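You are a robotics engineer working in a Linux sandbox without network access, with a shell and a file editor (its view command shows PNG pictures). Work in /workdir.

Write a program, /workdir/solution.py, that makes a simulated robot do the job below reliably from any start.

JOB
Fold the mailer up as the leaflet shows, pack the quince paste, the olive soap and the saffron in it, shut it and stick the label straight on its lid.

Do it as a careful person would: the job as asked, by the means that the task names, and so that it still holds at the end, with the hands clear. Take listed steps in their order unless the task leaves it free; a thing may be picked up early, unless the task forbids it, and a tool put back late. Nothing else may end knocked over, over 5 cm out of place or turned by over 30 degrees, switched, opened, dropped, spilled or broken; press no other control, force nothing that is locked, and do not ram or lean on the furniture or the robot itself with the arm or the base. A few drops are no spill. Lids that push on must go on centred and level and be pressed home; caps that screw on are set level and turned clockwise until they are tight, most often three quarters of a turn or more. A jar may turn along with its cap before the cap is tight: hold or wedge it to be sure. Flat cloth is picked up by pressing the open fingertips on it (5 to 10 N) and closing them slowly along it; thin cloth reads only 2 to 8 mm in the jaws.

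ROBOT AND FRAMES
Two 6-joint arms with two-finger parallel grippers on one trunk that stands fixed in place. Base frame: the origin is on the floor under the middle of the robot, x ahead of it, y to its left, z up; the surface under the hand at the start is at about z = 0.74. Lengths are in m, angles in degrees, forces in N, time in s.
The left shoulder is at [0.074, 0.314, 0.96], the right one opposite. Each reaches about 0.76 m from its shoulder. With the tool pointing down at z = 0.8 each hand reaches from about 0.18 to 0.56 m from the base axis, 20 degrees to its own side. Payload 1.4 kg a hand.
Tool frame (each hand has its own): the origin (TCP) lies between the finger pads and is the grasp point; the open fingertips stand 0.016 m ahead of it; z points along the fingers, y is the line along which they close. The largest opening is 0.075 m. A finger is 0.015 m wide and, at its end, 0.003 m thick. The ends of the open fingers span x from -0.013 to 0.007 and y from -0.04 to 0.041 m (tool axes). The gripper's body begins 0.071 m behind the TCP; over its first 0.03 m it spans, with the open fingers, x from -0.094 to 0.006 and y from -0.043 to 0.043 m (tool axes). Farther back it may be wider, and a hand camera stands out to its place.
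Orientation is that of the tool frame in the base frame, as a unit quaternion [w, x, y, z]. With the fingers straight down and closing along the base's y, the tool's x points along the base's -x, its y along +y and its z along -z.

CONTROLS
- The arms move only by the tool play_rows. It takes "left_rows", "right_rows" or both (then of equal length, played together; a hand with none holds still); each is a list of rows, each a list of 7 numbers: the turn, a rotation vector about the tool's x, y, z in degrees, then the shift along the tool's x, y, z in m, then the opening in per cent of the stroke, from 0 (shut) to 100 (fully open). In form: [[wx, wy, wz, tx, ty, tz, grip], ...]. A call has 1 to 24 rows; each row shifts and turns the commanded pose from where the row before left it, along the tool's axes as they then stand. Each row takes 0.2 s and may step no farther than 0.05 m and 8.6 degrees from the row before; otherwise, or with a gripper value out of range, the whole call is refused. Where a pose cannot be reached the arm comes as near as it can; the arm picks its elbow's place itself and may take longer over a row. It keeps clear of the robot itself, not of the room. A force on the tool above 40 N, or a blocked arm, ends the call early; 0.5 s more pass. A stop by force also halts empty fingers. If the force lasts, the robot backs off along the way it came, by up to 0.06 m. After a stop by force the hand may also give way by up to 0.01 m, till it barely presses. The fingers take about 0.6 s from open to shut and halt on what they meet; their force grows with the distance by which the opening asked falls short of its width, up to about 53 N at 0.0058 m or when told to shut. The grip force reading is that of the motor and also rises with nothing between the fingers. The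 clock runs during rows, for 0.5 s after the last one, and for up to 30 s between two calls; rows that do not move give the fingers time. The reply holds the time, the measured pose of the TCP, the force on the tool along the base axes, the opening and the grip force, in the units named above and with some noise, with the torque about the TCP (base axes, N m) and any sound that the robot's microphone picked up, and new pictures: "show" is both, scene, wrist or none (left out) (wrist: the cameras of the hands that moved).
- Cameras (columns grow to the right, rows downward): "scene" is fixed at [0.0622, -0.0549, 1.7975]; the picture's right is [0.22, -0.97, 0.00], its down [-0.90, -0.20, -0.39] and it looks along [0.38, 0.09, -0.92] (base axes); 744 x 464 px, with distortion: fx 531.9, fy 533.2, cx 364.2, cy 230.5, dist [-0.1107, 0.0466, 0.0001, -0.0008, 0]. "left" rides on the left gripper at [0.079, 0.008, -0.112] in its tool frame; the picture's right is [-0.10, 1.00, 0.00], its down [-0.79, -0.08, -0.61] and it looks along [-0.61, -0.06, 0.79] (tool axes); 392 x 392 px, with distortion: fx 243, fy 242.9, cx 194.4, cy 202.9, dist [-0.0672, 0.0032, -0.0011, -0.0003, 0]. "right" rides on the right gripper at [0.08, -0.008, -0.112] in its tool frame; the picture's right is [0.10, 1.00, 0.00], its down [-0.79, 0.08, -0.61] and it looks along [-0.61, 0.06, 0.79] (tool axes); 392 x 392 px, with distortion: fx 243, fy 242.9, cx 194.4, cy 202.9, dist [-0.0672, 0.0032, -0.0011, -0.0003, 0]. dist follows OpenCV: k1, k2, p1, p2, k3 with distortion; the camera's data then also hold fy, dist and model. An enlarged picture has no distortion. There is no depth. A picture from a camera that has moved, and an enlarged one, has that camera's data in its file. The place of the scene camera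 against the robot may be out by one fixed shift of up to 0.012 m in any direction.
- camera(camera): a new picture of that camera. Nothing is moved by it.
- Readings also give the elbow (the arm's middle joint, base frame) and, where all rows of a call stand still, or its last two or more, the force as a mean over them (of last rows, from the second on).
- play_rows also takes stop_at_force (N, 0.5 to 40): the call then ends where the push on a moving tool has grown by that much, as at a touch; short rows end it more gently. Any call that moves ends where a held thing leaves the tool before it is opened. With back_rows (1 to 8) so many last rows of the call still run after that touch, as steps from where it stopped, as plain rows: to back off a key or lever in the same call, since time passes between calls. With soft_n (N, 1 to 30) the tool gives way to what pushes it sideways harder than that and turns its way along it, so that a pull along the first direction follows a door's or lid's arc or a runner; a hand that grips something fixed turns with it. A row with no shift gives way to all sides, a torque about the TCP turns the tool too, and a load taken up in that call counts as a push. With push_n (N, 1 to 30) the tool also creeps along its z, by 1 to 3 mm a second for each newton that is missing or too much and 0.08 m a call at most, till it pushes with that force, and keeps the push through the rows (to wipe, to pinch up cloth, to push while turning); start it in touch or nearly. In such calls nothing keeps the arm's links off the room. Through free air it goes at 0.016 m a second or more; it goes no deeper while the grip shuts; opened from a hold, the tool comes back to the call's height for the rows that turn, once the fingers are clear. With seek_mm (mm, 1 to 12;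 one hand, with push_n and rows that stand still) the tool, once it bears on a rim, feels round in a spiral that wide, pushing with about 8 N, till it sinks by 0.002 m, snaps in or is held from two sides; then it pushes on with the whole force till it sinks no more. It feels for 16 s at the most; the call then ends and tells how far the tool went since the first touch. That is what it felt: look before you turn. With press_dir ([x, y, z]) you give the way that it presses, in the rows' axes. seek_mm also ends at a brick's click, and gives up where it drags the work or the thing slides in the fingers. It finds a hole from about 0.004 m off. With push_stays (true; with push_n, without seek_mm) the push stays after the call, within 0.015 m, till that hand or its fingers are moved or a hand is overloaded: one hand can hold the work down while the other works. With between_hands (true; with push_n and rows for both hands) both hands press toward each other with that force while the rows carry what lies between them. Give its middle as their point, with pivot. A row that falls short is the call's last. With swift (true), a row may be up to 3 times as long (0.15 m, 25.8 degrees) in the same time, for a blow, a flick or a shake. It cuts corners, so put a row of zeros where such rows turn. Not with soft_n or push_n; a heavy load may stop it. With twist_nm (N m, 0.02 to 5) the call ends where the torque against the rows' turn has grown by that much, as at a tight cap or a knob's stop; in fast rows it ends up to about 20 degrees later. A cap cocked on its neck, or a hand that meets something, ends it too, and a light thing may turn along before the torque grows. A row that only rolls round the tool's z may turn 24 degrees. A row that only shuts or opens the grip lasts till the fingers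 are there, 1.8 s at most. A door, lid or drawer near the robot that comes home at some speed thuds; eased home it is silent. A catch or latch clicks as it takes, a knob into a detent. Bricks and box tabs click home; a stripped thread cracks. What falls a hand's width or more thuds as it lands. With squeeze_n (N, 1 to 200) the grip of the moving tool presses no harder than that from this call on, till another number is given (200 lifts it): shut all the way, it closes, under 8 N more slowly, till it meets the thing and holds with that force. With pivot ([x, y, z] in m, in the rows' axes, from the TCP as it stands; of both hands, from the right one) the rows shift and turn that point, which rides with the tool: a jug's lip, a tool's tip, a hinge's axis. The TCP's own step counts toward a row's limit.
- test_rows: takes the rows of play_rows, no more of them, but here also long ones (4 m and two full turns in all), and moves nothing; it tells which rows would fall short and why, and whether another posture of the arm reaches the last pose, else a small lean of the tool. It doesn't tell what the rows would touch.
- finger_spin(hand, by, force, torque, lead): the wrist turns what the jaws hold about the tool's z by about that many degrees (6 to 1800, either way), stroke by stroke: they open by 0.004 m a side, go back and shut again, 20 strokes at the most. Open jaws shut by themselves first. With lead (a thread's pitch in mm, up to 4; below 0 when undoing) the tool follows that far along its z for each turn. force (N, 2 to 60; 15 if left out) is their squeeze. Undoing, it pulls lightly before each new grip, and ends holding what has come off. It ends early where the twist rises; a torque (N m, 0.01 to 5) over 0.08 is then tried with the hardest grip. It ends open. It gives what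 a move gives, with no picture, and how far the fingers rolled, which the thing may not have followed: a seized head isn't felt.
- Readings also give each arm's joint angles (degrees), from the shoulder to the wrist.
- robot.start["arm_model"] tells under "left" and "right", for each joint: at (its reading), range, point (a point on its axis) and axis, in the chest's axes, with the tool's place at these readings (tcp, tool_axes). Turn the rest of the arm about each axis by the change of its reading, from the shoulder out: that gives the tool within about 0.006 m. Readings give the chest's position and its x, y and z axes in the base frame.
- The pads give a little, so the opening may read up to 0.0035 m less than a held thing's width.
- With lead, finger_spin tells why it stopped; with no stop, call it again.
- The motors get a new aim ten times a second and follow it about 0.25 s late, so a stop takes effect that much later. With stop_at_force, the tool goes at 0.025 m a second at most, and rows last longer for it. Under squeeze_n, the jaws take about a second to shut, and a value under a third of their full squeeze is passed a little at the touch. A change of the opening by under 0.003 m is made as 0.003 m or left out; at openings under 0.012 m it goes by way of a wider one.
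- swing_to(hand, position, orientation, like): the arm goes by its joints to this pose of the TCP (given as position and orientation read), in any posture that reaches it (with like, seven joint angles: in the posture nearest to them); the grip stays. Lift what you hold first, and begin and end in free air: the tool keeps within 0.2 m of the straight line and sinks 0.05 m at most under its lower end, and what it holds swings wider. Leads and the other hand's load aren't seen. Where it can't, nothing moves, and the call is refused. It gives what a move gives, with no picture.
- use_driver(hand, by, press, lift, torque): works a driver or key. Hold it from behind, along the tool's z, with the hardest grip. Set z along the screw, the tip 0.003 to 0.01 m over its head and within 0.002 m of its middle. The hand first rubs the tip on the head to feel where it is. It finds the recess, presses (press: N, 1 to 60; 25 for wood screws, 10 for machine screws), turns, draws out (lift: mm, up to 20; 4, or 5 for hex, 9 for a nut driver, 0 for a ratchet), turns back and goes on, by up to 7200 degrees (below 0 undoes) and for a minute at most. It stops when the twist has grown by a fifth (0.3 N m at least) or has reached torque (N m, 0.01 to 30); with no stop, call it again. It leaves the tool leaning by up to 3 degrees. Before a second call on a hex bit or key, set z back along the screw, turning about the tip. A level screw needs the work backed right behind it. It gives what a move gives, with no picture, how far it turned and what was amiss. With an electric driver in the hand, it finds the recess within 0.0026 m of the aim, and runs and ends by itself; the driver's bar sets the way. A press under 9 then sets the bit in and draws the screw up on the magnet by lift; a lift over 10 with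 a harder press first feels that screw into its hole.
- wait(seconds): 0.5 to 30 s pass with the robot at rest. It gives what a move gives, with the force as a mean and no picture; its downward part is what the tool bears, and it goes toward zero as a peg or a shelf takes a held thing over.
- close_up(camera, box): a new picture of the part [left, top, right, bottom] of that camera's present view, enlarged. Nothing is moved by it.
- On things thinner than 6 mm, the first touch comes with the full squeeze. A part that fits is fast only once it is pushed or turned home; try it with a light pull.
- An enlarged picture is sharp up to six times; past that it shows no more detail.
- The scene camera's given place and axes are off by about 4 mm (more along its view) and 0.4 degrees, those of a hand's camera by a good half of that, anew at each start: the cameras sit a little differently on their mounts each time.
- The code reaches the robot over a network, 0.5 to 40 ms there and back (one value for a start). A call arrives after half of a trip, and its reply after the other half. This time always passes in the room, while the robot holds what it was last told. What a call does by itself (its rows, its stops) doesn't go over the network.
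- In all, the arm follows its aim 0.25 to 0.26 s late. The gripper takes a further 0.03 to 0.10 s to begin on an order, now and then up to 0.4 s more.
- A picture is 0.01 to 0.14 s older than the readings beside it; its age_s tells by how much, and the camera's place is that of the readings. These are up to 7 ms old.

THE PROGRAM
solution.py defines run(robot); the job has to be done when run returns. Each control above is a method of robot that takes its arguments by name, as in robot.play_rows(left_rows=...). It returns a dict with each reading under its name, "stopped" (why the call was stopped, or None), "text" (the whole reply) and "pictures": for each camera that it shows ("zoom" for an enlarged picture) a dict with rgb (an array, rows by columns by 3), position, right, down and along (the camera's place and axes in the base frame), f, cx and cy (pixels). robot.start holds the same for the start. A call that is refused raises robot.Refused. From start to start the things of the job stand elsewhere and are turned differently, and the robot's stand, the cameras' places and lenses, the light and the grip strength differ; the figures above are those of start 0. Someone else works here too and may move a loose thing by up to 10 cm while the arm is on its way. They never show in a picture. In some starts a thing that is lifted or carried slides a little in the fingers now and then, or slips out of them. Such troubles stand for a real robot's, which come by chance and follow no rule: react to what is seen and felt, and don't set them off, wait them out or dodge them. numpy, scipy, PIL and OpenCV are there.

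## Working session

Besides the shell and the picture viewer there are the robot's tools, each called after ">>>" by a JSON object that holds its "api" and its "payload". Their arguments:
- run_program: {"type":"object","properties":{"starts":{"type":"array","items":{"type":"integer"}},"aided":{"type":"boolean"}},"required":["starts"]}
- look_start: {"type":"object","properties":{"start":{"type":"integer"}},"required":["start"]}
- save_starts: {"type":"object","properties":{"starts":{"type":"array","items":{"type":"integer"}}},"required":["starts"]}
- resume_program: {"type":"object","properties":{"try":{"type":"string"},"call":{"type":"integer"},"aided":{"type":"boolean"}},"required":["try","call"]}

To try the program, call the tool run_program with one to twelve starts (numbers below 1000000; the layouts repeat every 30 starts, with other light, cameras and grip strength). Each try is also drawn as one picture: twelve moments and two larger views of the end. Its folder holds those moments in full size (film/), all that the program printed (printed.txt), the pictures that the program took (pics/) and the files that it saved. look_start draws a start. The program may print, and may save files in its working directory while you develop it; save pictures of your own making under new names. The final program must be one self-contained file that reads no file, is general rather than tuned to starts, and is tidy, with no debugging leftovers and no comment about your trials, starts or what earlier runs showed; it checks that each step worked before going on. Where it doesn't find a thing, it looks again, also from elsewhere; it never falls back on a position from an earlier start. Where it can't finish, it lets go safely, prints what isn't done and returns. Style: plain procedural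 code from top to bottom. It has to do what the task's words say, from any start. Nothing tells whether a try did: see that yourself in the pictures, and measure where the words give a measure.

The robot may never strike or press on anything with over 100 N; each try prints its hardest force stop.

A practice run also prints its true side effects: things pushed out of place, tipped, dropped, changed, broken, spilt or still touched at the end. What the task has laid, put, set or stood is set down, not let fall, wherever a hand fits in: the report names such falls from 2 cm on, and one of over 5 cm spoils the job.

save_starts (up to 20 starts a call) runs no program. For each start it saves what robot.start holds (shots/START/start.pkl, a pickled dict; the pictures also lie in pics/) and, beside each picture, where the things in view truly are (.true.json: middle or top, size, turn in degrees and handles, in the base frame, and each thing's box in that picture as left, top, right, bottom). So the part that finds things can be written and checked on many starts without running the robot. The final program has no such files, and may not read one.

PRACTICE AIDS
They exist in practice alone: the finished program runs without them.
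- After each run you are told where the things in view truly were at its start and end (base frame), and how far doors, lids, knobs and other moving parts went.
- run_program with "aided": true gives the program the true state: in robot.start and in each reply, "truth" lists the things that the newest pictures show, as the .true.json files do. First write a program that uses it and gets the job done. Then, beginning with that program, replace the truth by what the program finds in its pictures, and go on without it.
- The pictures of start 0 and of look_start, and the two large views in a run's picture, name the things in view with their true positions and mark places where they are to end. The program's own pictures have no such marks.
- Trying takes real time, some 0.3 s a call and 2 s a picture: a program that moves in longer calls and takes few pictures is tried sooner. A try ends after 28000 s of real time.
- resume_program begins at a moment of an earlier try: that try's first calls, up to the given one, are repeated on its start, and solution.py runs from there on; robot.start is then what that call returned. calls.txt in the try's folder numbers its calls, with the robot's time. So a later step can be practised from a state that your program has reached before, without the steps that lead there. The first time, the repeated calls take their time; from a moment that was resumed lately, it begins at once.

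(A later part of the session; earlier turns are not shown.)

```bash
cd /workdir; cat src/3_vision.py src/4_fit.py
```

```text
# ---------------------------------------------------------------- pictures

def project(pic, points):
    d = np.asarray(points, float) - pic["position"]
    z = np.maximum(d @ pic["along"], 1e-3)
    x, y = d @ pic["right"] / z, d @ pic["down"] / z
    if "dist" in pic:
        k1, k2, p1, p2, k3 = pic["dist"]
        r2 = np.minimum(x * x + y * y, 2.5)
        k = 1 + r2 * (k1 + r2 * (k2 + r2 * k3))
        x, y = x * k + 2 * p1 * x * y + p2 * (r2 + 2 * x * x), y * k + p1 * (r2 + 2 * y * y) + 2 * p2 * x * y
    return np.stack([pic["cx"] + pic["f"] * x, pic["cy"] + pic.get("fy", pic["f"]) * y], -1)


def small_move(x):
    return frame(Rotation.from_rotvec(x[:3]).as_matrix(), x[3:6])


def camera_frame(pic):
    axes = np.column_stack([pic["right"], pic["down"], pic["along"]])
    return frame(Rotation.from_matrix(axes).as_matrix(), pic["position"])


def placed(pic, C):
    return {**pic, "right": C[:3, 0], "down": C[:3, 1], "along": C[:3, 2], "position": C[:3, 3]}


def snapshot(camera, box=None):
    """A new picture with its log colours, its camera put where the calibration says it stands."""
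    if box is None:
        pause(1)
        pic = call("camera", camera=camera)["pictures"][camera]
    else:
        pic = call("close_up", camera=camera, box=[float(v) for v in box])["pictures"]["zoom"]
    pic = {**pic, "log": np.log(cv2.GaussianBlur(np.float32(pic["rgb"]), (0, 0), 0.7) + 4), "camera": camera}
    if camera == "scene":
        return placed(pic, S["scene"]["correction"] @ camera_frame(pic))
    pic.update(read=read_joints(camera), mount=np.linalg.inv(read_pose(camera) @ TIP) @ camera_frame(pic))
    return placed(pic, pose(camera) @ pic["mount"] @ small_move(S[camera]["errors"][9:]))


def scene_of(points, margin=0.02):
    """An enlarged scene picture that holds these points."""
    whole = placed(S["scene"], S["scene"]["correction"] @ camera_frame(S["scene"]))
    px = project(whole, points)
    size = np.array(whole["rgb"].shape[1::-1], float)
    half = size / 2 * np.clip(((np.ptp(px, axis=0) + 2 * margin * whole["f"]) / size).max(), 1 / 6, 1)
    middle = np.clip((px.min(0) + px.max(0)) / 2, half, size - half)
    return snapshot("scene", np.r_[middle - half, middle + half])


def sample(image, px):
    px = np.asarray(px, np.float32)
    rows = px.reshape(-1, px.shape[-2], 2)
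    values = cv2.remap(image, rows[..., 0], rows[..., 1], cv2.INTER_LINEAR, borderValue=(np.nan,) * 3)
    return values.reshape(px.shape[:-1] + image.shape[2:])


def from_above(pic, centre, half, z, cell):
    """Log colours of the plane z on a square grid whose columns run along x and rows along y, and that grid."""
    ticks = np.arange(-half, half + cell / 2, cell)
    x, y = np.meshgrid(centre[0] + ticks, centre[1] + ticks)
    grid = np.stack([x, y, np.full_like(x, z)], -1)
    ahead = (grid - pic["position"]) @ pic["along"] > 0.02
    return np.where(ahead[..., None], sample(pic["log"], project(pic, grid)), np.nan), grid


def warmth(log):
    """Near zero on the robot and on paper, more on the card, most on the wood."""
    return log[..., 0] - log[..., 2]


def viewing(hand, target, lean=(0.1, 0.0), roll=0, distance=0.39):
    """A pose from which the hand's camera sees the target; lean is along and across the arm's line."""
    out = np.r_[target[:2], 0] - shoulder(hand)
    along = lean[0] + max(0.0, 2.6 * (np.linalg.norm(out) - 0.42))
    R = tool_axes(along * unit(out) + lean[1] * SIGN[hand] * np.cross(UP, unit(out)) - UP,
                  rot(UP, SIGN[hand] * roll) @ -out)
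    return frame(R, target - R @ (np.array([0.08, 0, -0.128]) + distance * np.array([-0.4, 0, 0.92])))


# ---------------------------------------------------------------- the flat blank, and calibrating on it

FINGERTIPS = np.array([(0.006, 0.0393, -0.0003), (0.006, -0.0393, -0.0003)])
ARM_PRIOR = np.r_[[3.0] * 6, [0.015] * 3, [0.004] * 3, 0.0015, 0.0015, 0.0025]
VIEWS = [((0.1, 0.0), 0), ((0.35, 0.4), 60), ((0.45, 0.0), -70), ((0.1, 0.5), 15), ((0.5, -0.1), 75), ((0.3, 0.3), -40)]


def match_blank(pic, centre, reach, yaws, cell=0.004):
    """The flat blank's likeliest pose within reach of centre (or None), and the card's warmth."""
    log, grid = from_above(pic, centre, 0.32 + reach, TABLE + CARD, cell)
    warm = warmth(log)
    lit = np.nan_to_num(log[..., 0]) > np.percentile(pic["log"][..., 0], 75) - 1.0
    counts, edges = np.histogram(warm[lit], np.arange(-0.5, 2.5, 0.02))
    counts = cv2.GaussianBlur(np.float32(counts)[None], (0, 0), 2)[0]
    peaks = [edges[i] + 0.01 for i in range(len(counts))
             if counts[i] == counts[max(i - 5, 0):i + 6].max() > 0.04 * counts.max()]
    best, found = 0.0, (None, None)
    for card in peaks:
        like = np.where(lit, np.exp(-((warm - card) / 0.13) ** 2), 0)
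        wood = np.where(lit, np.clip((warm - card - 0.12) / 0.12, 0, 1), 0)
        for yaw in yaws if wood.sum() > 0.1 * lit.sum() else ():
            inside = blank_mask(yaw, 0.32, cell)
            ring = cv2.dilate(inside, np.ones((13, 13), np.uint8)) - inside
            score = cv2.matchTemplate(np.float32(like - wood), np.float32(inside) - ring, cv2.TM_CCORR)
            _, peak, _, (col, row) = cv2.minMaxLoc(score / (inside.sum() + ring.sum()))
            if peak > best:
                best, found = peak, (level(*grid[row + len(ring) // 2, col + len(ring) // 2, :2], yaw), card)
    return found


def outline_edges(pic, M, card, span):
    """Where the blank's cut edge shows within span pixels of its place: points, pixel normals and pixels."""
    px = project(pic, apply(M, OUTLINE))
    along = project(pic, apply(M, OUTLINE + 0.001 * np.cross(UP, OUTWARD))) - px
    normal = along[:, ::-1] * [-1, 1] / (np.linalg.norm(along, axis=1)[:, None] + 1e-9)
    steps = np.arange(-span - 2, span + 2.01, 0.5)
    log = sample(pic["log"], px[:, None] + steps[None, :, None] * normal[:, None])
    warm, lit = warmth(log), log[..., 0] > np.percentile(pic["log"][..., 0], 75) - 1.0
    like = np.exp(-((warm - card) / 0.16) ** 2) * lit
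    score = np.nan_to_num(np.clip(like[:, :-6] - like[:, 6:], 0, 1) * (warm[:, 6:] > warm[:, :-6]) * lit[:, 6:])
    weight = score ** 4 * (np.abs(np.arange(score.shape[1]) - score.argmax(1)[:, None]) < 5)
    offset = weight @ steps[3:-3] / (weight.sum(1) + 1e-9)
    seen = (score.max(1) > 0.4) & ((apply(M, OUTLINE) - pic["position"]) @ pic["along"] > 0.05)
    return OUTLINE[seen], normal[seen], (px + offset[:, None] * normal)[seen]


def misfit(pic, M, edges):
    points, normal, px = edges
    return ((project(pic, apply(M, points)) - px) * normal).sum(1)


def fit_blank(pic, M, card, spans, tilt):
    """The blank's pose refined on its outline, or None; the camera's attitude may be out by `tilt` radians."""
    x, prior = np.zeros(6), np.array([tilt, tilt, 0.2, 0.05, 0.05, 0.2 * tilt])
    for span in spans:
        edges = outline_edges(pic, M @ small_move(x), card, span)
        if len(edges[0]) < 40:
            return None
        x = least_squares(lambda x: np.r_[misfit(pic, M @ small_move(x), edges), x / prior], x,
                          loss="cauchy", f_scale=max(span / 6, 0.6), x_scale=prior).x
    M = M @ small_move(x)
    shown = sample(pic["log"], project(pic, apply(M, OUTLINE)))[:, 0] > np.percentile(pic["log"][..., 0], 75) - 0.8
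    return M if (np.abs(misfit(pic, M, edges)) < 1.2).sum() > 0.6 * max(shown.sum(), 80) else None


def spot_blank(tilt):
    """The flat blank's pose as the scene camera shows it; an arm that may hide it is moved."""
    table = np.array([(x, y, TABLE) for x in (0.15, 0.78) for y in (-0.3, 0.45)])
    for height in (0.0, 0.1, -0.1):
        if height:
            fly("left", *(raised(parked(hand), height) for hand in HANDS), hold=1)
        M, card = match_blank(scene_of(table, 0), (0.43, 0.08), 0.24, range(0, 360, 6))
        seen = None if M is None else fit_blank(scene_of(apply(M, OUTLINE)), M, card, (16, 8, 4, 3), tilt)
        if seen is not None:
            S["card"]["scene"] = card
            return seen
    raise Trouble("the flat mailer is not to be seen")


def find_blank():
    """Looks for the flat blank and tells whether it lies where it was thought to."""
    before, seen = S["M"], spot_blank(0.002)
    S["M"] = level(*seen[:2, 3], yaw_of(seen))
    return np.all(np.less(apart(before, S["M"]), (0.002, 0.7)))


def fingertip_pixels(pictures, expected):
    """The open fingers' ends in a hand's pictures, where they alone stay dark; None if they aren't clear."""
    grey = np.float32(np.percentile([pic["rgb"][..., 0] for pic in pictures], 75, axis=0))
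    found = []
    for u, v in expected:
        patch = cv2.resize(cv2.getRectSubPix(grey, (41, 41), (float(u), float(v) + 6)), None, fx=4, fy=4)
        dark, light = np.percentile(patch, [5, 70])
        _, parts = cv2.connectedComponents(np.uint8(patch < (dark + light) / 2))
        rows, cols = np.nonzero(parts == np.bincount(parts[-1], minlength=2)[1:].argmax() + 1)
        if light < 1.8 * dark or not len(rows) or rows.min() == 0:
            return None
        found.append((u + (cols[rows < rows.min() + 12].mean() - 81.5) / 4, v + 6 + (rows.min() - 81.5) / 4))
    return np.array(found)


def calibrate(hand):
    """Fits the arm's errors to its sightings of the blank, and tells how badly each of them agrees."""
    arm, first = S[hand], S[hand]["sightings"][0][0]
    tips = fingertip_pixels([s[0] for s in arm["sightings"]], project(placed(first, first["mount"]), FINGERTIPS))
    flexed = [pic["read"] + FLEX * torques(hand, pic["read"], NO_FORCE, 1.0) for pic, _, _ in arm["sightings"]]

    def residuals(x):
        out = [x / ARM_PRIOR]
        for q, (pic, seen, M) in zip(flexed, arm["sightings"]):
            C = shift(x[6:9]) @ chain(hand, q + x[:6])[0] @ TIP @ pic["mount"] @ small_move(x[9:])
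            D = np.linalg.inv(M) @ C @ np.linalg.inv(camera_frame(pic)) @ seen
            out += [D[:3, 3] / 0.001, rotvec(D[:3, :3]) / 0.25]
        if tips is not None:
            out.append(np.ravel(project(placed(first, first["mount"] @ small_move(x[9:])), FINGERTIPS) - tips) / 0.7)
        return np.concatenate(out)
    fit = least_squares(residuals, arm["errors"], x_scale=ARM_PRIOR)
    arm.update(aim=arm["aim"] + fit.x[:6] - arm["errors"][:6], errors=fit.x)
    return np.abs(fit.fun[15:15 + 6 * len(flexed)]).reshape(-1, 6).max(1)


def sight(hand, views):
    """Calibrates an arm on views of the flat blank; views of a blank that has moved meanwhile are taken again."""
    sightings, kept = S[hand]["sightings"], len(S[hand]["sightings"])
    for _ in range(3):
        for lean, roll in views:
            T = viewing(hand, apply(S["M"], 0.03 * Y), lean, roll)
            if best_joints(hand, T)[1] > 1:
                continue
            fly(hand, T, gap=STROKE)
            pic = snapshot(hand)
            M, card = match_blank(pic, S["M"][:2, 3], 0.06, yaw_of(S["M"]) + np.arange(-9, 10, 3))
            seen = None if M is None else fit_blank(pic, M, card, (24, 16, 10, 6, 3, 3), 0.08)
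            if seen is not None:
                S["card"][hand] = card
                sightings.append((pic, seen, S["M"]))
                calibrate(hand)
        fly(hand, parked(hand), hold=1)
        if not find_blank():
            del sightings[kept:]
        elif len(sightings) >= kept + 2:
            break
        else:
            views = VIEWS
    require(len(sightings) >= 2, f"the {hand} camera doesn't show the mailer")
    while (misses := calibrate(hand)).max() > 5 and len(sightings) > 2:
        sightings.pop(misses.argmax())


def survey():
    """Takes the flat blank for the measure of all things: the scene camera and both arms are set by it."""
    park()
    seen = spot_blank(0.01)
    S["M"] = level(*seen[:2, 3], yaw_of(seen))
    S["scene"]["correction"] = S["M"] @ np.linalg.inv(seen)
    for hand in HANDS:
        sight(hand, VIEWS[:3])


# ---------------------------------------------------------------- the cartons and the label

HEIGHTS = {**dict.fromkeys(CARTONS, TABLE), "label": TABLE + 0.075}
FEEDER = shift([0, 0.041, -0.075])


def ramp(value, low, high):
    return np.clip((np.nan_to_num(value, nan=low) - low) / (high - low), 0, 1)


def likeness(name, log, pic):
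    """How much these log colours look like the thing's, from 0 to 1."""
    wood = pic["log"][::4, ::4][warmth(pic["log"][::4, ::4]) > 0.55]
    wood = np.median(wood, axis=0) if len(wood) else np.array([5.0, 4.65, 4.2])
    red, yellow, light = log[..., 0] - log[..., 1], log[..., 1] - log[..., 2], log[..., 0] - wood[0]
    if name == "quince paste":
        return ramp(yellow - wood[1] + wood[2], 0.15, 0.3) * ramp(red, 0.2, 0.3) * ramp(light, -0.9, -0.6)
    if name == "olive soap":
        return ramp(yellow - red, 0.3, 0.45) * ramp(-red, -0.1, 0.0) * ramp(light, -1.8, -1.4)
    if name == "saffron":
        return ramp(red - yellow, 0.1, 0.3) * ramp(red, 0.5, 0.65) * ramp(light, -1.4, -1.0)
    grey = ramp(-warmth(log), -0.4, -0.25)
    return grey * (ramp(light, -0.1, 0.15) if name == "label" else ramp(-light, 0.1, 0.4))


def filled(shape, px):
    """A mask of the pixels' convex hull."""
    return cv2.fillConvexPoly(np.zeros(shape, np.uint8), cv2.convexHull(np.int32(np.clip(px, -4e3, 4e3) * 16)), 1, shift=4)


def climb(score, x, steps, rounds):
    """Raises score(x) by trying each number up and down by its step, and halves the steps `rounds` times."""
    x, best = np.array(x, float), score(x)
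    for scale in 0.5 ** np.arange(rounds):
        for _ in range(8):
            before = best
            for move in np.vstack([np.diag(steps), -np.diag(steps)]) * scale:
                if (value := score(x + move)) > best:
                    x, best = x + move, value
            if best == before:
                break
    return x, best


def stances(name):
    """The thing's length, width and height as it lies flat and, for a carton, as it stands on a side or an end."""
    a, b, c = SIZES[name]
    return [(a, b, c), (a, c, b), (b, c, a)] if name in CARTONS else [(a, b, c)]


def match_thing(name, pic, centre, reach, cell=0.003):
    """The thing's likeliest pose within reach of centre, or None."""
    log, grid = from_above(pic, centre, reach + 0.12, HEIGHTS[name] + 0.8 * SIZES[name][2], cell)
    like = cv2.morphologyEx(np.float32(likeness(name, log, pic)), cv2.MORPH_CLOSE, np.ones((3, 3)))
    best, found, n = 0.25, None, round(0.12 / cell)
    for yaw in range(0, 360 if name == "label" else 180, 12):
        def mask(thing, T=np.eye(4)):
            return filled((2 * n + 1,) * 2, apply(level(0, 0, yaw) @ T, corners(SIZES[thing]))[:, :2] / cell + n)
        inside = mask(name)
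        ring = cv2.dilate(inside, np.ones((11, 11), np.uint8)) - cv2.dilate(inside, np.ones((5, 5), np.uint8))
        score = cv2.matchTemplate(like, np.float32(inside / inside.sum() - 1.5 * ring / ring.sum()), cv2.TM_CCORR)
        if name == "label":
            dark = mask("feeder", FEEDER) * (1 - inside) - 0.3 * ring * (1 - mask("feeder", FEEDER))
            dark = np.float32(dark / np.maximum(dark, 0).sum())
            score *= cv2.matchTemplate(np.float32(likeness("feeder", log, pic)), dark, cv2.TM_CCORR).clip(0)
        _, peak, _, (col, row) = cv2.minMaxLoc(score)
        if peak > best:
            best, found = peak, level(*grid[row + n, col + n, :2], yaw, HEIGHTS[name])
    return found


def fit_thing(name, pic, T, least=0.75):
    """The thing's pose and stance refined on its colour, or None if less than that share of it shows."""
    width = int(np.ptp(project(pic, apply(T, corners(SIZES[name]))), axis=0).max() / 10) | 1
    like = cv2.morphologyEx(np.float32(likeness(name, pic["log"], pic)), cv2.MORPH_CLOSE, np.ones((width, width)))

    def pixels(x, size):
        return project(pic, apply(T @ level(*x, 0), corners(size)))

    def cover(x, size):
        mask = filled(like.shape, pixels(x, size))
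        return (cv2.mean(like, mask)[0] - 0.45) * cv2.countNonZero(mask) * (1 if size == SIZES[name] else 0.92)
    fits = [(*climb(lambda x: cover(x, size), (0, 0, turn), (0.004, 0.004, 5), 5), size) for size in stances(name)
            for turn in ((0,) if size == SIZES[name] else (0, 90))]
    x, _, size = max(fits, key=lambda fit: fit[1])
    px = pixels(x, size)
    whole = np.all((px > -2) & (px < np.add(like.shape[::-1], 2)))
    return (T @ level(*x, 0), size) if whole and cv2.mean(like, filled(like.shape, px))[0] > least else None


def still_there(name, pic, T):
    """Whether the thing's colour shows at T and not beside it; glare may wash out that of its top."""
    like = likeness(name, pic["log"], pic)
    near, far = (filled(like.shape, project(pic, apply(T, corners(np.add(SIZES[name], (margin, margin, 0))))))
                 for margin in (0.014, 0.05))
    return like[near > 0].sum() > max(0.05 * near.sum(), 3 * like[far > near].sum())


def look_with(hand, name, centre, reach):
    """The thing's pose and stance as the hand's camera shows them, or None; a glimpse of it earns a closer look."""
    seen = None
    for _ in range(2):
        views = [viewing(hand, np.r_[centre, TABLE], roll=roll) for roll in (0, 70)]
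        view = next((T for T in views if fits(hand, T, STROKE)), None)
        if view is None:
            break
        fly(hand, view, gap=STROKE)
        pic = snapshot(hand)
        T = match_thing(name, pic, centre, reach)
        seen = None if T is None else fit_thing(name, pic, T)
        if seen or T is None:
            break
        centre, reach = T[:2, 3], 0.06
    fly(hand, parked(hand), hold=1)
    return seen


def find(name):
    """Finds a carton or the label with the scene camera, or else with the hands' cameras."""
    centre, reach = (0.47, 0.08), 0.56
    T = match_thing(name, scene_of(apply(shift([*centre, TABLE]), corners([2 * reach, 2 * reach, 0.08])), 0), centre, reach)
    seen = None if T is None else fit_thing(name, scene_of(apply(T, corners(SIZES[name])), 0.04), T)
    if seen and seen[1] != SIZES[name]:
        seen = look_with(nearer_hand(T), name, T[:2, 3], 0.05) or seen
    stations = [(0.38, 0.44), (0.56, 0.36), (0.3, 0.22), (0.3, -0.1), (0.55, -0.15), (0.4, -0.28)]
    known = [S["things"][name][0][:2, 3]] if name in S["things"] else []
    for centre in known + stations[::1 if name in CARTONS[:2] else -1]:
        seen = seen or look_with("left" if centre[1] > 0.05 else "right", name, centre, 0.28)
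    require(seen, f"the {name} is not to be seen")
    S["things"][name] = seen
    if name == "label":
        S["things"]["feeder"] = seen[0] @ FEEDER, SIZES["feeder"]
    return seen[0]


def find_leaflet():
    """Points on the table where the white leaflet begins, beyond the place of work."""
    pic = scene_of(apply(shift([0.7, 0.15, TABLE]), corners([0.3, 0.7, 0])), 0)
    log, grid = from_above(pic, (0.9, 0.15), 0.32, TABLE, 0.008)
    white = cv2.morphologyEx(np.uint8(likeness("label", log, pic) > 0.3), cv2.MORPH_OPEN, np.ones((2, 2)))
    return grid[(white > 0) & (grid[..., 0] < 0.8) & (grid[..., 1] > -0.05)]


# ---------------------------------------------------------------- seeing how far the mailer is folded

def panel_map():
    """The number of the panel that covers each square millimetre of the flat blank; its origin is in the middle."""
    numbers = np.full((601, 601), 255, np.uint8)
    for k, panel in enumerate(PANELS.values()):
        cv2.fillPoly(numbers, [np.int32(np.round(np.array(panel[3]) * 1000 + 300))], k)
    return numbers


def panel_under(points):
    return PANEL_MAP[tuple(np.moveaxis(np.clip(np.int32(points[..., 1::-1] * 1000 + 300.5), 0, 600), -1, 0))]


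PANEL_MAP = panel_map()
SLABS = [np.array([(x, y, z) for x, y in panel[3] for z in (-CARD / 2, CARD / 2)]) for panel in PANELS.values()]
SLAB_PANEL = np.repeat(np.arange(len(SLABS)), [len(slab) for slab in SLABS])


def edge_samples():
    """Points on the cut edges and the creases with their outward normals and their panels; the cut edges come first."""
    cut = len(OUTLINE)
    points, normals = [OUTLINE * [1, 1, 0]], [OUTWARD]
    for parent, point, axis, outline in PANELS.values():
        edge, outward = border(outline, 0.005)
        if parent and not parent.endswith("top"):
            on_crease = np.linalg.norm(np.cross(edge - point, axis), axis=1) < 0.0006
            points.append(edge[on_crease])
            normals.append(outward[on_crease])
    points, normals = np.vstack(points), np.vstack(normals)
    return points, normals, panel_under(points - 0.002 * normals) % len(PANELS), np.arange(len(points)) < cut


EDGE, EDGE_OUTWARD, EDGE_PANEL, IS_CUT = edge_samples()
EDGE_ALONG = np.cross(UP, EDGE_OUTWARD)


def on_panels(frames, numbers, points):
    return np.einsum("nij,nj->ni", frames[numbers, :3, :3], points) + frames[numbers, :3, 3]


def frames_at(M, angles):
    return M @ np.array(list(panel_frames(angles).values()))


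def mailer_points(angles):
    return on_panels(frames_at(S["M"], angles), SLAB_PANEL, np.vstack(SLABS))


def with_evidence(pic):
    """Adds to a picture where it shows card (1) or table (-1), the way its edges run, and the dark flutes of cut card."""
    log, scale = pic["log"], pic["f"] / np.linalg.norm(S["M"][:3, 3] - pic["position"]) / 1000
    warm, mask = warmth(log) - S["card"][pic["camera"]], silhouette(pic, frames_at(S["M"], S["angles"]))
    wood = (cv2.dilate(mask, np.ones((81, 81))) > mask) & (warm > 0.15) & (warm < 0.65)
    red, green, blue = cv2.split(cv2.GaussianBlur(log, (0, 0), 0.7) - np.median(log[wood | ~wood.any()], axis=0))
    known = 1 - cv2.dilate(cv2.morphologyEx(np.uint8((warm < -0.2) | (warm > 0.65)), cv2.MORPH_OPEN, np.ones((3, 3))), np.ones((7, 7)))
    card = np.tanh(20 * (green - red) + 9 * (blue - green) - 2.2 * np.maximum(green, -0.4) - 1.8) * known
    flutes = cv2.morphologyEx(log[..., 1], cv2.MORPH_BLACKHAT, np.ones((max(int(4 * scale) | 1, 5),) * 2))
    flutes = cv2.GaussianBlur(np.minimum(flutes, 0.5) * known, (0, 0), 1.2 * scale) - 0.04 * known
    smooth = cv2.GaussianBlur(np.dstack([green, red - blue]), (0, 0), max(scale, 0.6))
    dx, dy = (cv2.Sobel(smooth, cv2.CV_32F, *order) / 8 * max(scale, 0.6) for order in ((1, 0), (0, 1)))
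    edges = np.dstack([(dx * dx - dy * dy).sum(2), 2 * (dx * dy).sum(2)]) / ((dx * dx + dy * dy).sum(2)[..., None] + 0.04 ** 2)
    return {**pic, "card": np.float32(card), "marks": np.float32(np.dstack([edges, flutes])), "scale": scale}


def silhouette(pic, frames):
    px = np.int32(np.clip(project(pic, on_panels(frames, SLAB_PANEL, np.vstack(SLABS))), -4e3, 4e3) * 16)
    mask = np.zeros(pic["log"].shape[:2], np.uint8)
    for k in range(len(SLABS)):
        cv2.fillConvexPoly(mask, cv2.convexHull(px[SLAB_PANEL == k]), 1, shift=4)
    return mask


def agreement(pic, frames):
    """How well the picture bears out the mailer's silhouette and its visible edges, in square millimetres."""
    mask, points = silhouette(pic, frames), on_panels(frames, EDGE_PANEL, EDGE)
    local = (np.vstack([points, pic["position"]]) - frames[:, None, :3, 3]) @ frames[:, :3, :3]
    near, eye = local[:, :-1], local[:, -1:]
    part = np.clip(near[..., 2:] / (near[..., 2:] - eye[..., 2:] + 1e-9), 0, 1)
    shown = ~((panel_under(near + part * (eye - near)) == np.arange(len(SLABS))[:, None]) & (part[..., 0] > 0.006)).any(0)
    rays = (eye[EDGE_PANEL, 0] - EDGE)[shown]
    facing = np.maximum((rays * EDGE_OUTWARD[shown]).sum(1) / np.linalg.norm(rays, axis=1), 0) * IS_CUT[shown]
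    px = project(pic, points[shown])
    u, v = (project(pic, on_panels(frames, EDGE_PANEL, EDGE + 0.001 * EDGE_ALONG)[shown]) - px).T / pic["scale"]
    square, skew, flutes = np.nan_to_num(sample(pic["marks"], px)).T
    lined_up = (square * (v * v - u * u) - skew * 2 * u * v) / (np.hypot(u, v) + 1e-6)
    area = cv2.mean(pic["card"], mask)[0] * cv2.countNonZero(mask) / pic["scale"] ** 2
    return area + 20 * lined_up.sum() + 100 * flutes @ facing


def refine(score, x, spread, rounds):
    """Raises score(x) with tries from a cloud that moves to the best of them and takes their shape."""
    random, cloud = np.random.default_rng(0), np.diag(np.square(spread))
    for _ in range(rounds):
        best = np.array(sorted(random.multivariate_normal(x, cloud, 36), key=score)[-8:])
        x, cloud = best.mean(0), 0.75 * cloud + 0.25 * (best - x).T @ (best - x) / len(best)
    return x


def loose_creases():
    """The creases that have been bent and that no latched side holds fast."""
    fast = [name for side in S["latched"] for name in PANELS
            if name in ("front", "back") or name.startswith(side) and "wing" not in name]
    return [name for name in S["angles"] if name not in fast]


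def fit_mailer(pictures, M, doubtful):
    """The mailer's pose and crease angles that agree best with the pictures; the doubtful ones may be far out."""
    names = list(dict.fromkeys([*doubtful, *loose_creases()]))
    usual, sure = np.array([S["angles"][name] for name in names], float), np.arange(len(names)) >= len(doubtful)

    def state(x):
        return M @ level(*x[:2] / 1000, x[2], 0), {**S["angles"], **dict(zip(names, x[3:]))}

    def score(x):
        frames = frames_at(*state(x))
        return sum(agreement(pic, frames) for pic in pictures) - np.where(sure, 8, 2) @ np.abs(x[3:] - usual)
    x = climb(lambda x: score(np.r_[x, usual]), np.zeros(3), (20, 20, 8), 2)[0]
    x = refine(score, np.r_[x, usual], np.r_[5, 5, 2, np.where(sure, 3, 8)], 14)
    for k in range(3, 3 + len(doubtful)):
        x = max([x, *(np.r_[x[:k], angle, x[k + 1:]] for angle in range(-60, 112, 3))], key=score)
    return state(refine(score, x, np.r_[1.5, 1.5, 0.7, np.where(sure, 2, 4)], 22))


def watching(hand):
    """Whether the hand is free and has the mailer before its camera."""
    x, y, z = apply(np.linalg.inv(pose(hand)), S["M"][:3, 3]) - [0.08, 0, -0.128]
    return hand not in (S["load"], S["held"] and S["held"][0]) and z > 0.15 and -0.9 < x / z < 0 and abs(y / z) < 0.6


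def mismatch(pictures, frames):
    """The share of the mailer's silhouette in which the pictures show the table."""
    shown = np.concatenate([pic["card"][silhouette(pic, frames) > 0] for pic in pictures])
    return (shown < -0.6).sum() / np.count_nonzero(shown) if np.count_nonzero(shown) > 3000 else 1.0


def see(creases={}):
    """Fits the mailer to new pictures; the named creases are thought to stand at these angles, but may be anywhere."""
    S["angles"].update(creases)
    for margin in (0.03, 0.06, 0.12):
        if S["held"]:
            follow()
        before, pictures = S["M"], [snapshot(hand) for hand in HANDS if watching(hand)]
        pictures = [with_evidence(pic) for pic in (*pictures, scene_of(mailer_points(S["angles"]), margin))]
        S["M"], S["angles"] = fit_mailer(pictures, before, list(creases))
        if S["held"]:
            hand, *grips = S["held"]
            S["held"] = hand, *(np.linalg.inv(S["M"]) @ before @ grip for grip in grips)
        if mismatch(pictures, frames_at(S["M"], S["angles"])) < 0.25 and apart(before, S["M"])[0] < 0.03:
            return
    raise Trouble("the mailer doesn't look as it should")
```

```bash
cd /workdir; cat src/4_fit.py | head -5; echo ......; cat src/5_goods.py src/8_run.py
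```

```text
# ---------------------------------------------------------------- seeing how far the mailer is folded

def panel_map():
    """The number of the panel that covers each square millimetre of the flat blank; its origin is in the middle."""
    numbers = np.full((601, 601), 255, np.uint8)
......
# ---------------------------------------------------------------- handling the cartons

PLATE = shift([0.057, 0, 0.845]), (0.2, 1.0, 0.05)
FINGER_SECTIONS = ((0, -.008, .003), (.015, -.018, .005), (.03, -.028, .007), (.045, -.042, .013), (.058, -.057, .018),
                   (.073, -.092, .024), (.105, -.094, .024))  # distance from the end, far edge, thickness


def hand_points(gap):
    fingers = [(x, s * (gap / 2 + thick), -d) for s in (1, -1) for d, edge, thick in FINGER_SECTIONS
               for x in np.linspace(edge, 0.006, 4)]
    camera = list(itertools.product((0.066, 0.104), (-0.022, 0.022), (-0.116, -0.152)))
    wrist = list(itertools.product((-0.075, -0.013), (-0.031, 0.031), (-0.16, -0.21)))
    return np.array(fingers + camera + wrist)


def room_at(points, but):
    """How near these points come to any of the things but some."""
    return min((distance_to(*thing, points) for name, thing in S["things"].items() if name not in but), default=1.0)


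def fits(hand, T, gap, but=(), room=0.006):
    """Whether the hand reaches T with ease and keeps clear of the robot and of all things but some."""
    points = apply(T, hand_points(gap))
    if room_at(points, but) < room:
        return False
    q, miss = best_joints(hand, T)
    low, high = limits(hand)
    return (miss < 0.1 and min(*(q - low), *(high - q)) > 2
            and distance_to(*PLATE, points - S[hand]["errors"][6:9]) > 0.015
            and distance_to(*PLATE, chain(hand, q)[1][3:5]) > 0.065)


def carton_grip(bearing, lean):
    """The hand's pose in the frame of a carton's foot; it points along the bearing and leans back from it."""
    u, (c, s) = rot(UP, bearing) @ X, cos_sin(lean)
    return frame(tool_axes(s * u - c * UP, -u), 0.006 * s * u + (0.004 + 0.006 * s) * UP)


def width_of(name, bearing):
    return SIZES[name][1 - round(bearing / 90) % 2]


def can_grip(name, hand, C, bearing, lean, skew=0):
    T, gap = C @ carton_grip(bearing + skew, lean), min(width_of(name, bearing) + 0.022, STROKE)
    way = [raised(T, height) for height in (0.12, 0.06, 0)]
    return all(fits(hand, T, gap, but=[name]) for T in way[::-1]) and allowed(hand, way, gap)


def packing_grip(name, C):
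    """A grip (hand, bearing, lean) with which the carton at C goes into the mailer, or None."""
    hand, bearings, leans = ("right", (90, 270), (15, 10)) if name == "saffron" else ("left", (0, 180), (28, 22, 35))
    grips = [(hand, bearing, lean) for lean in leans for bearing in bearings]
    return next((grip for grip in grips if can_grip(name, hand, C, *grip[1:])), None)


def any_grip(name, C):
    """Any grip (hand, bearing, lean, skew) on the carton at C, or None; the jaws turn it straight by the skew."""
    hand = "right" if name == "saffron" else "left"
    bearings = (0, 180) if name == "quince paste" else (0, 180, 90, 270)
    grips = [(hand, b, lean, skew) for skew in (0, 15, -15, 25, -25) for lean in (20, 5, 35, 45, 55) for b in bearings]
    return next((grip for grip in grips if can_grip(name, hand, C, *grip[1:])), None)


def out_of_the_way(name, C):
    y = apply(C, corners(SIZES[name]))[:, 1]
    return y.max() < -0.14 if name == "saffron" else y.min() > 0.44


def waiting_place(name, hand, bearing, lean):
    """A free place beside the work where this grip can set the carton down, and from which it can be packed."""
    ys = (-0.21, -0.26, -0.31, -0.36, -0.41) if hand == "right" else (0.49, 0.52)
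    spots = sorted(itertools.product(np.arange(0.38, 0.56, 0.02), ys), key=lambda p: abs(p[0] - 0.38) + abs(p[1]))
    for (x, y), turn in itertools.product(spots, (0, -30, 30, -60, 60)):
        out = np.array([x, y, 0]) - shoulder(hand)
        C = level(x, y, np.degrees(np.arctan2(out[1], out[0])) + turn - bearing, TABLE)
        if (room_at(rim(C, SIZES[name]), [name]) > 0.03 and out_of_the_way(name, C)
                and can_grip(name, hand, C, bearing, lean) and packing_grip(name, C)):
            return C
    raise Trouble(f"there is no room for the {name}")


def shove(name):
    """Tips a standing carton over, or draws a flat one by its top to where it can be gripped; tells whether there is room."""
    C, size = S["things"][name]
    flat, hand = size == SIZES[name], nearer_hand(C)
    out = unit(C[:3, 3] - TABLE * UP - shoulder(hand))
    moves = [distance * rot(UP, bearing) @ X for distance in (0.06, 0.1) for bearing in (0, 45, -45, 90, -90, 135, -135, 180)]
    for move in moves if flat else (size[2] * C[:3, 1], -size[2] * C[:3, 1]):
        goal, u = shift(move) @ C, unit(move)
        if room_at(rim(goal, SIZES[name]), [name]) < 0.01 or goal[0, 3] < min(C[0, 3], 0.36) or flat and not any_grip(name, goal):
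            continue
        for lean, roll in itertools.product((0, 0.4, 0.8, -0.5, -0.8), (0, 90, -90)):
            spot = size[2] * UP if flat else (size[2] - 0.012) * UP - (size[1] / 2 + 0.02) * u
            start = resting(frame(tool_axes(lean * out - UP, rot(UP, roll) @ -out), C[:3, 3] + spot))
            end = shift(move if flat else 0.6 * move + 0.014 * u) @ start
            way = [shift(0.04 * out + 0.08 * UP) @ start, raised(start, 0.012), start, end, raised(end, 0.07)]
            if all(fits(hand, T, 0.0, [name]) for T in way) and allowed(hand, way, 0.0):
                down, along = -4 * flat * UP, 2 * flat * S["M"][:3, :3].T @ u
                fly(hand, way[0], gap=0.0)
                go(hand, [way[1], start, (start, down), (start, down + along), (end, down + along)], step=0.006, hold=1)
                go(hand, [end, way[-1]], step=0.02)
                fly(hand, parked(hand), hold=1)
                return True
    return False


def pick(name, hand, bearing, lean, skew=0):
    """Takes the carton up, unless a last look from close by shows it elsewhere; tells whether the hand holds it."""
    C, G, width = S["things"][name][0], carton_grip(bearing + skew, lean), width_of(name, bearing)
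    fly(hand, [raised(C @ G, 0.12), raised(C @ G, 0.06)], gap=min(width + 0.025, STROKE))
    pic = snapshot(hand)
    seen, size = fit_thing(name, pic, C, 0.7) or (C, still_there(name, pic, C) and SIZES[name])
    if size == SIZES[name] and np.all(np.less(apart(C, seen), (0.015, 12))):
        go(hand, [raised(seen @ G, 0.025), seen @ G], step=0.012, hold=1)
        go(hand, seen @ G, gap=width - 0.004, squeeze_n=7, hold=3)
        if -0.003 < opening(hand) - width < 0.0015:
            S["load"], S["taken"] = hand, (seen @ G, width)
            go(hand, raised(seen @ G, 0.11), step=0.02)
            return True
        go(hand, seen @ G, gap=min(width + 0.02, STROKE), hold=1)
    go(hand, raised(C @ G, 0.12), step=0.025)
    fly(hand, parked(hand), hold=1)
    return False


def set_down(hand, way, width):
    """Lowers the carton along the way and opens the jaws just wide enough to leave it."""
    go(hand, way, step=0.004, hold=1)
    S["load"] = None
    go(hand, aimed(hand), gap=width + 0.006, hold=1)


def put_back(hand):
    """Returns the carton in the hand to where it was taken from."""
    T, width = S["taken"]
    try:
        go(hand, raised(pose(hand), max(TABLE + 0.11 - pose(hand)[2, 3], 0)), step=0.02)
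        fly(hand, raised(T, 0.11))
        set_down(hand, T, width)
    except Trouble as trouble:
        print(f"The carton can't be put back: {trouble}.")


def after_slip(hand):
    S["load"] = None
    T = aimed(hand)
    go(hand, raised(T, max(TABLE + 0.11 - T[2, 3], 0)), step=0.025)
    fly(hand, parked(hand), hold=1)


def set_aside(name):
    """Moves a carton towards where it can wait and be packed from; tells whether a hand could get at it."""
    C, size = S["things"][name]
    grip = any_grip(name, C) if size == SIZES[name] else None
    if grip is None:
        return shove(name)
    hand, bearing, lean, _ = grip
    T = waiting_place(name, hand, bearing, lean) @ carton_grip(bearing, lean)
    try:
        if pick(name, *grip):
            fly(hand, raised(T, 0.11))
            go(hand, raised(T, 0.015), step=0.02)
            set_down(hand, T, width_of(name, bearing))
            go(hand, raised(T, 0.1), step=0.025)
            fly(hand, parked(hand), hold=1)
    except Slip:
        after_slip(hand)
    return True


def clear_table():
    """Finds the cartons and the feeder, and moves those cartons that lie in the way of the folding."""
    find("label")
    for _ in range(12):
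        astray = [name for name in CARTONS if not out_of_the_way(name, find(name)) or S["things"][name][1] != SIZES[name]]
        if not astray:
            return
        require(any(set_aside(name) for name in astray), f"no hand gets at the {astray[0]}")
    raise Trouble("the cartons stay in the way")


def inside(name):
    """Whether the carton lies within the mailer's walls."""
    x, y, _ = apply(np.linalg.inv(S["M"]), S["things"][name][0][:3, 3])
    return abs(x) < 0.075 and abs(y) < 0.045


def stow(name, hand, bearing, lean, xs):
    """Brings the carton in over the front wall, lowers it at the first of the xs and slides it to the last."""
    def place(x, height):
        turn, y = (90, 0.004) if hand == "left" else (180, 0.0)
        return S["M"] @ level(x, y, turn - bearing, CARD / 2 + height)

    def spot(x, height):
        return place(x, height) @ carton_grip(bearing, lean)
    above = shifted(spot(xs[0], 0.085), -0.006 * Y)
    before = shifted(above, [SIGN[hand] * 0.03, -0.045, 0.01])
    aside = shifted(before, SIGN[hand] * 0.17 * X)
    fly(hand, aside)
    go(hand, [before, above, spot(xs[0], 0.02)], step=0.02)
    set_down(hand, [spot(xs[0], 0.002), spot(xs[-1], 0.002), spot(xs[-1], 0.0)], width_of(name, bearing))
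    go(hand, spot(xs[-1], 0.075), step=0.025)
    seen = fit_thing(name, snapshot(hand), place(xs[-1], 0.0), 0.3)
    go(hand, [before, aside], step=0.025)
    park()
    S["things"][name] = seen or (place(xs[-1], 0.0), SIZES[name])
    return seen


def pack(name, xs):
    """Puts a carton into the mailer, its long side from front to back."""
    for _ in range(7):
        grip = packing_grip(name, find(name))
        if inside(name):
            return
        if grip is None or S["things"][name][1] != SIZES[name]:
            require(set_aside(name), f"no hand gets at the {name}")
            continue
        fly(OTHER[grip[0]], standby(OTHER[grip[0]]), hold=1)
        see()
        try:
            if pick(name, *grip) and stow(name, *grip, xs) and inside(name):
                return
        except Slip:
            after_slip(grip[0])
        park()
    raise Trouble(f"the {name} could not be packed")
# ---------------------------------------------------------------- the job

STEPS = [(survey, "find the mailer"), (clear_table, "clear the place of work"), (lay_out, "lay the blank out"),
         (lift_flaps, "break the first creases"), (fold_back_wall, "fold the back wall"),
         (fold_front_wall, "fold the front wall"), (turn_to_robot, "turn the mailer"),
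         (fold_right_side, "fold the right side"), (fold_left_side, "fold the left side"), (pack_cartons, "pack the cartons"), (fold_wings, "fold the wings"),
         (shut_lid, "shut the lid"), (stick_label, "stick the label on")]


def retreat(hand):
    """Brings a hand up over the mailer's height and out to its own side."""
    T = aimed(hand)
    spot = np.clip(T[:2, 3], (0.27, -0.4), (0.42, 0.5))
    highs = [frame(P[:3, :3], [*spot, TABLE + height]) for height in (0.27, 0.23, 0.19) for P in (T, standby(hand), parked(hand))]
    fly(hand, [high for high in highs if best_joints(hand, high)[1] < 1][:1] + [parked(hand)], hold=1)


def withdraw():
    """Takes all force off, lets go of everything and brings the hands well clear of the mailer."""
    if S["load"]:
        put_back(S["load"])
    for hand in sorted(HANDS, key=lambda hand: bool(S["held"]) and hand == S["held"][0]):
        T, gap = pose(hand), min(opening(hand) + 0.014, STROKE)
        start_afresh(hand)
        for move in (lambda: settle(hand), lambda: go(hand, T, gap=gap, hold=2, squeeze_n=200),
                     lambda: go(hand, backed(T, 0.06), step=0.015), lambda: retreat(hand)):
            try:
                move()
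            except Trouble as trouble:
                print(f"The {hand} hand is hindered: {trouble}.")
    S.update(held=None, load=None)


def take_stock():
    """Looks afresh at a mailer that is partly folded."""
    if S["angles"]:
        stand_by()
        see({name: S["angles"][name] for name in loose_creases()})


def attempt(step, tries=3):
    """Runs a step, and again from where things stand if it fails; tells whether it is done."""
    for again in range(tries):
        try:
            if again:
                take_stock()
            step()
            return True
        except Trouble as trouble:
            print(f"Trouble: {trouble}.")
            withdraw()
    return False


def run(robot):
    begin(robot)
    for k, (step, _) in enumerate(STEPS):
        if not attempt(step):
            print(f"Not done: {', '.join(name for _, name in STEPS[k:])}.")
            return
    print("The mailer is folded, packed, shut and labelled.")
```

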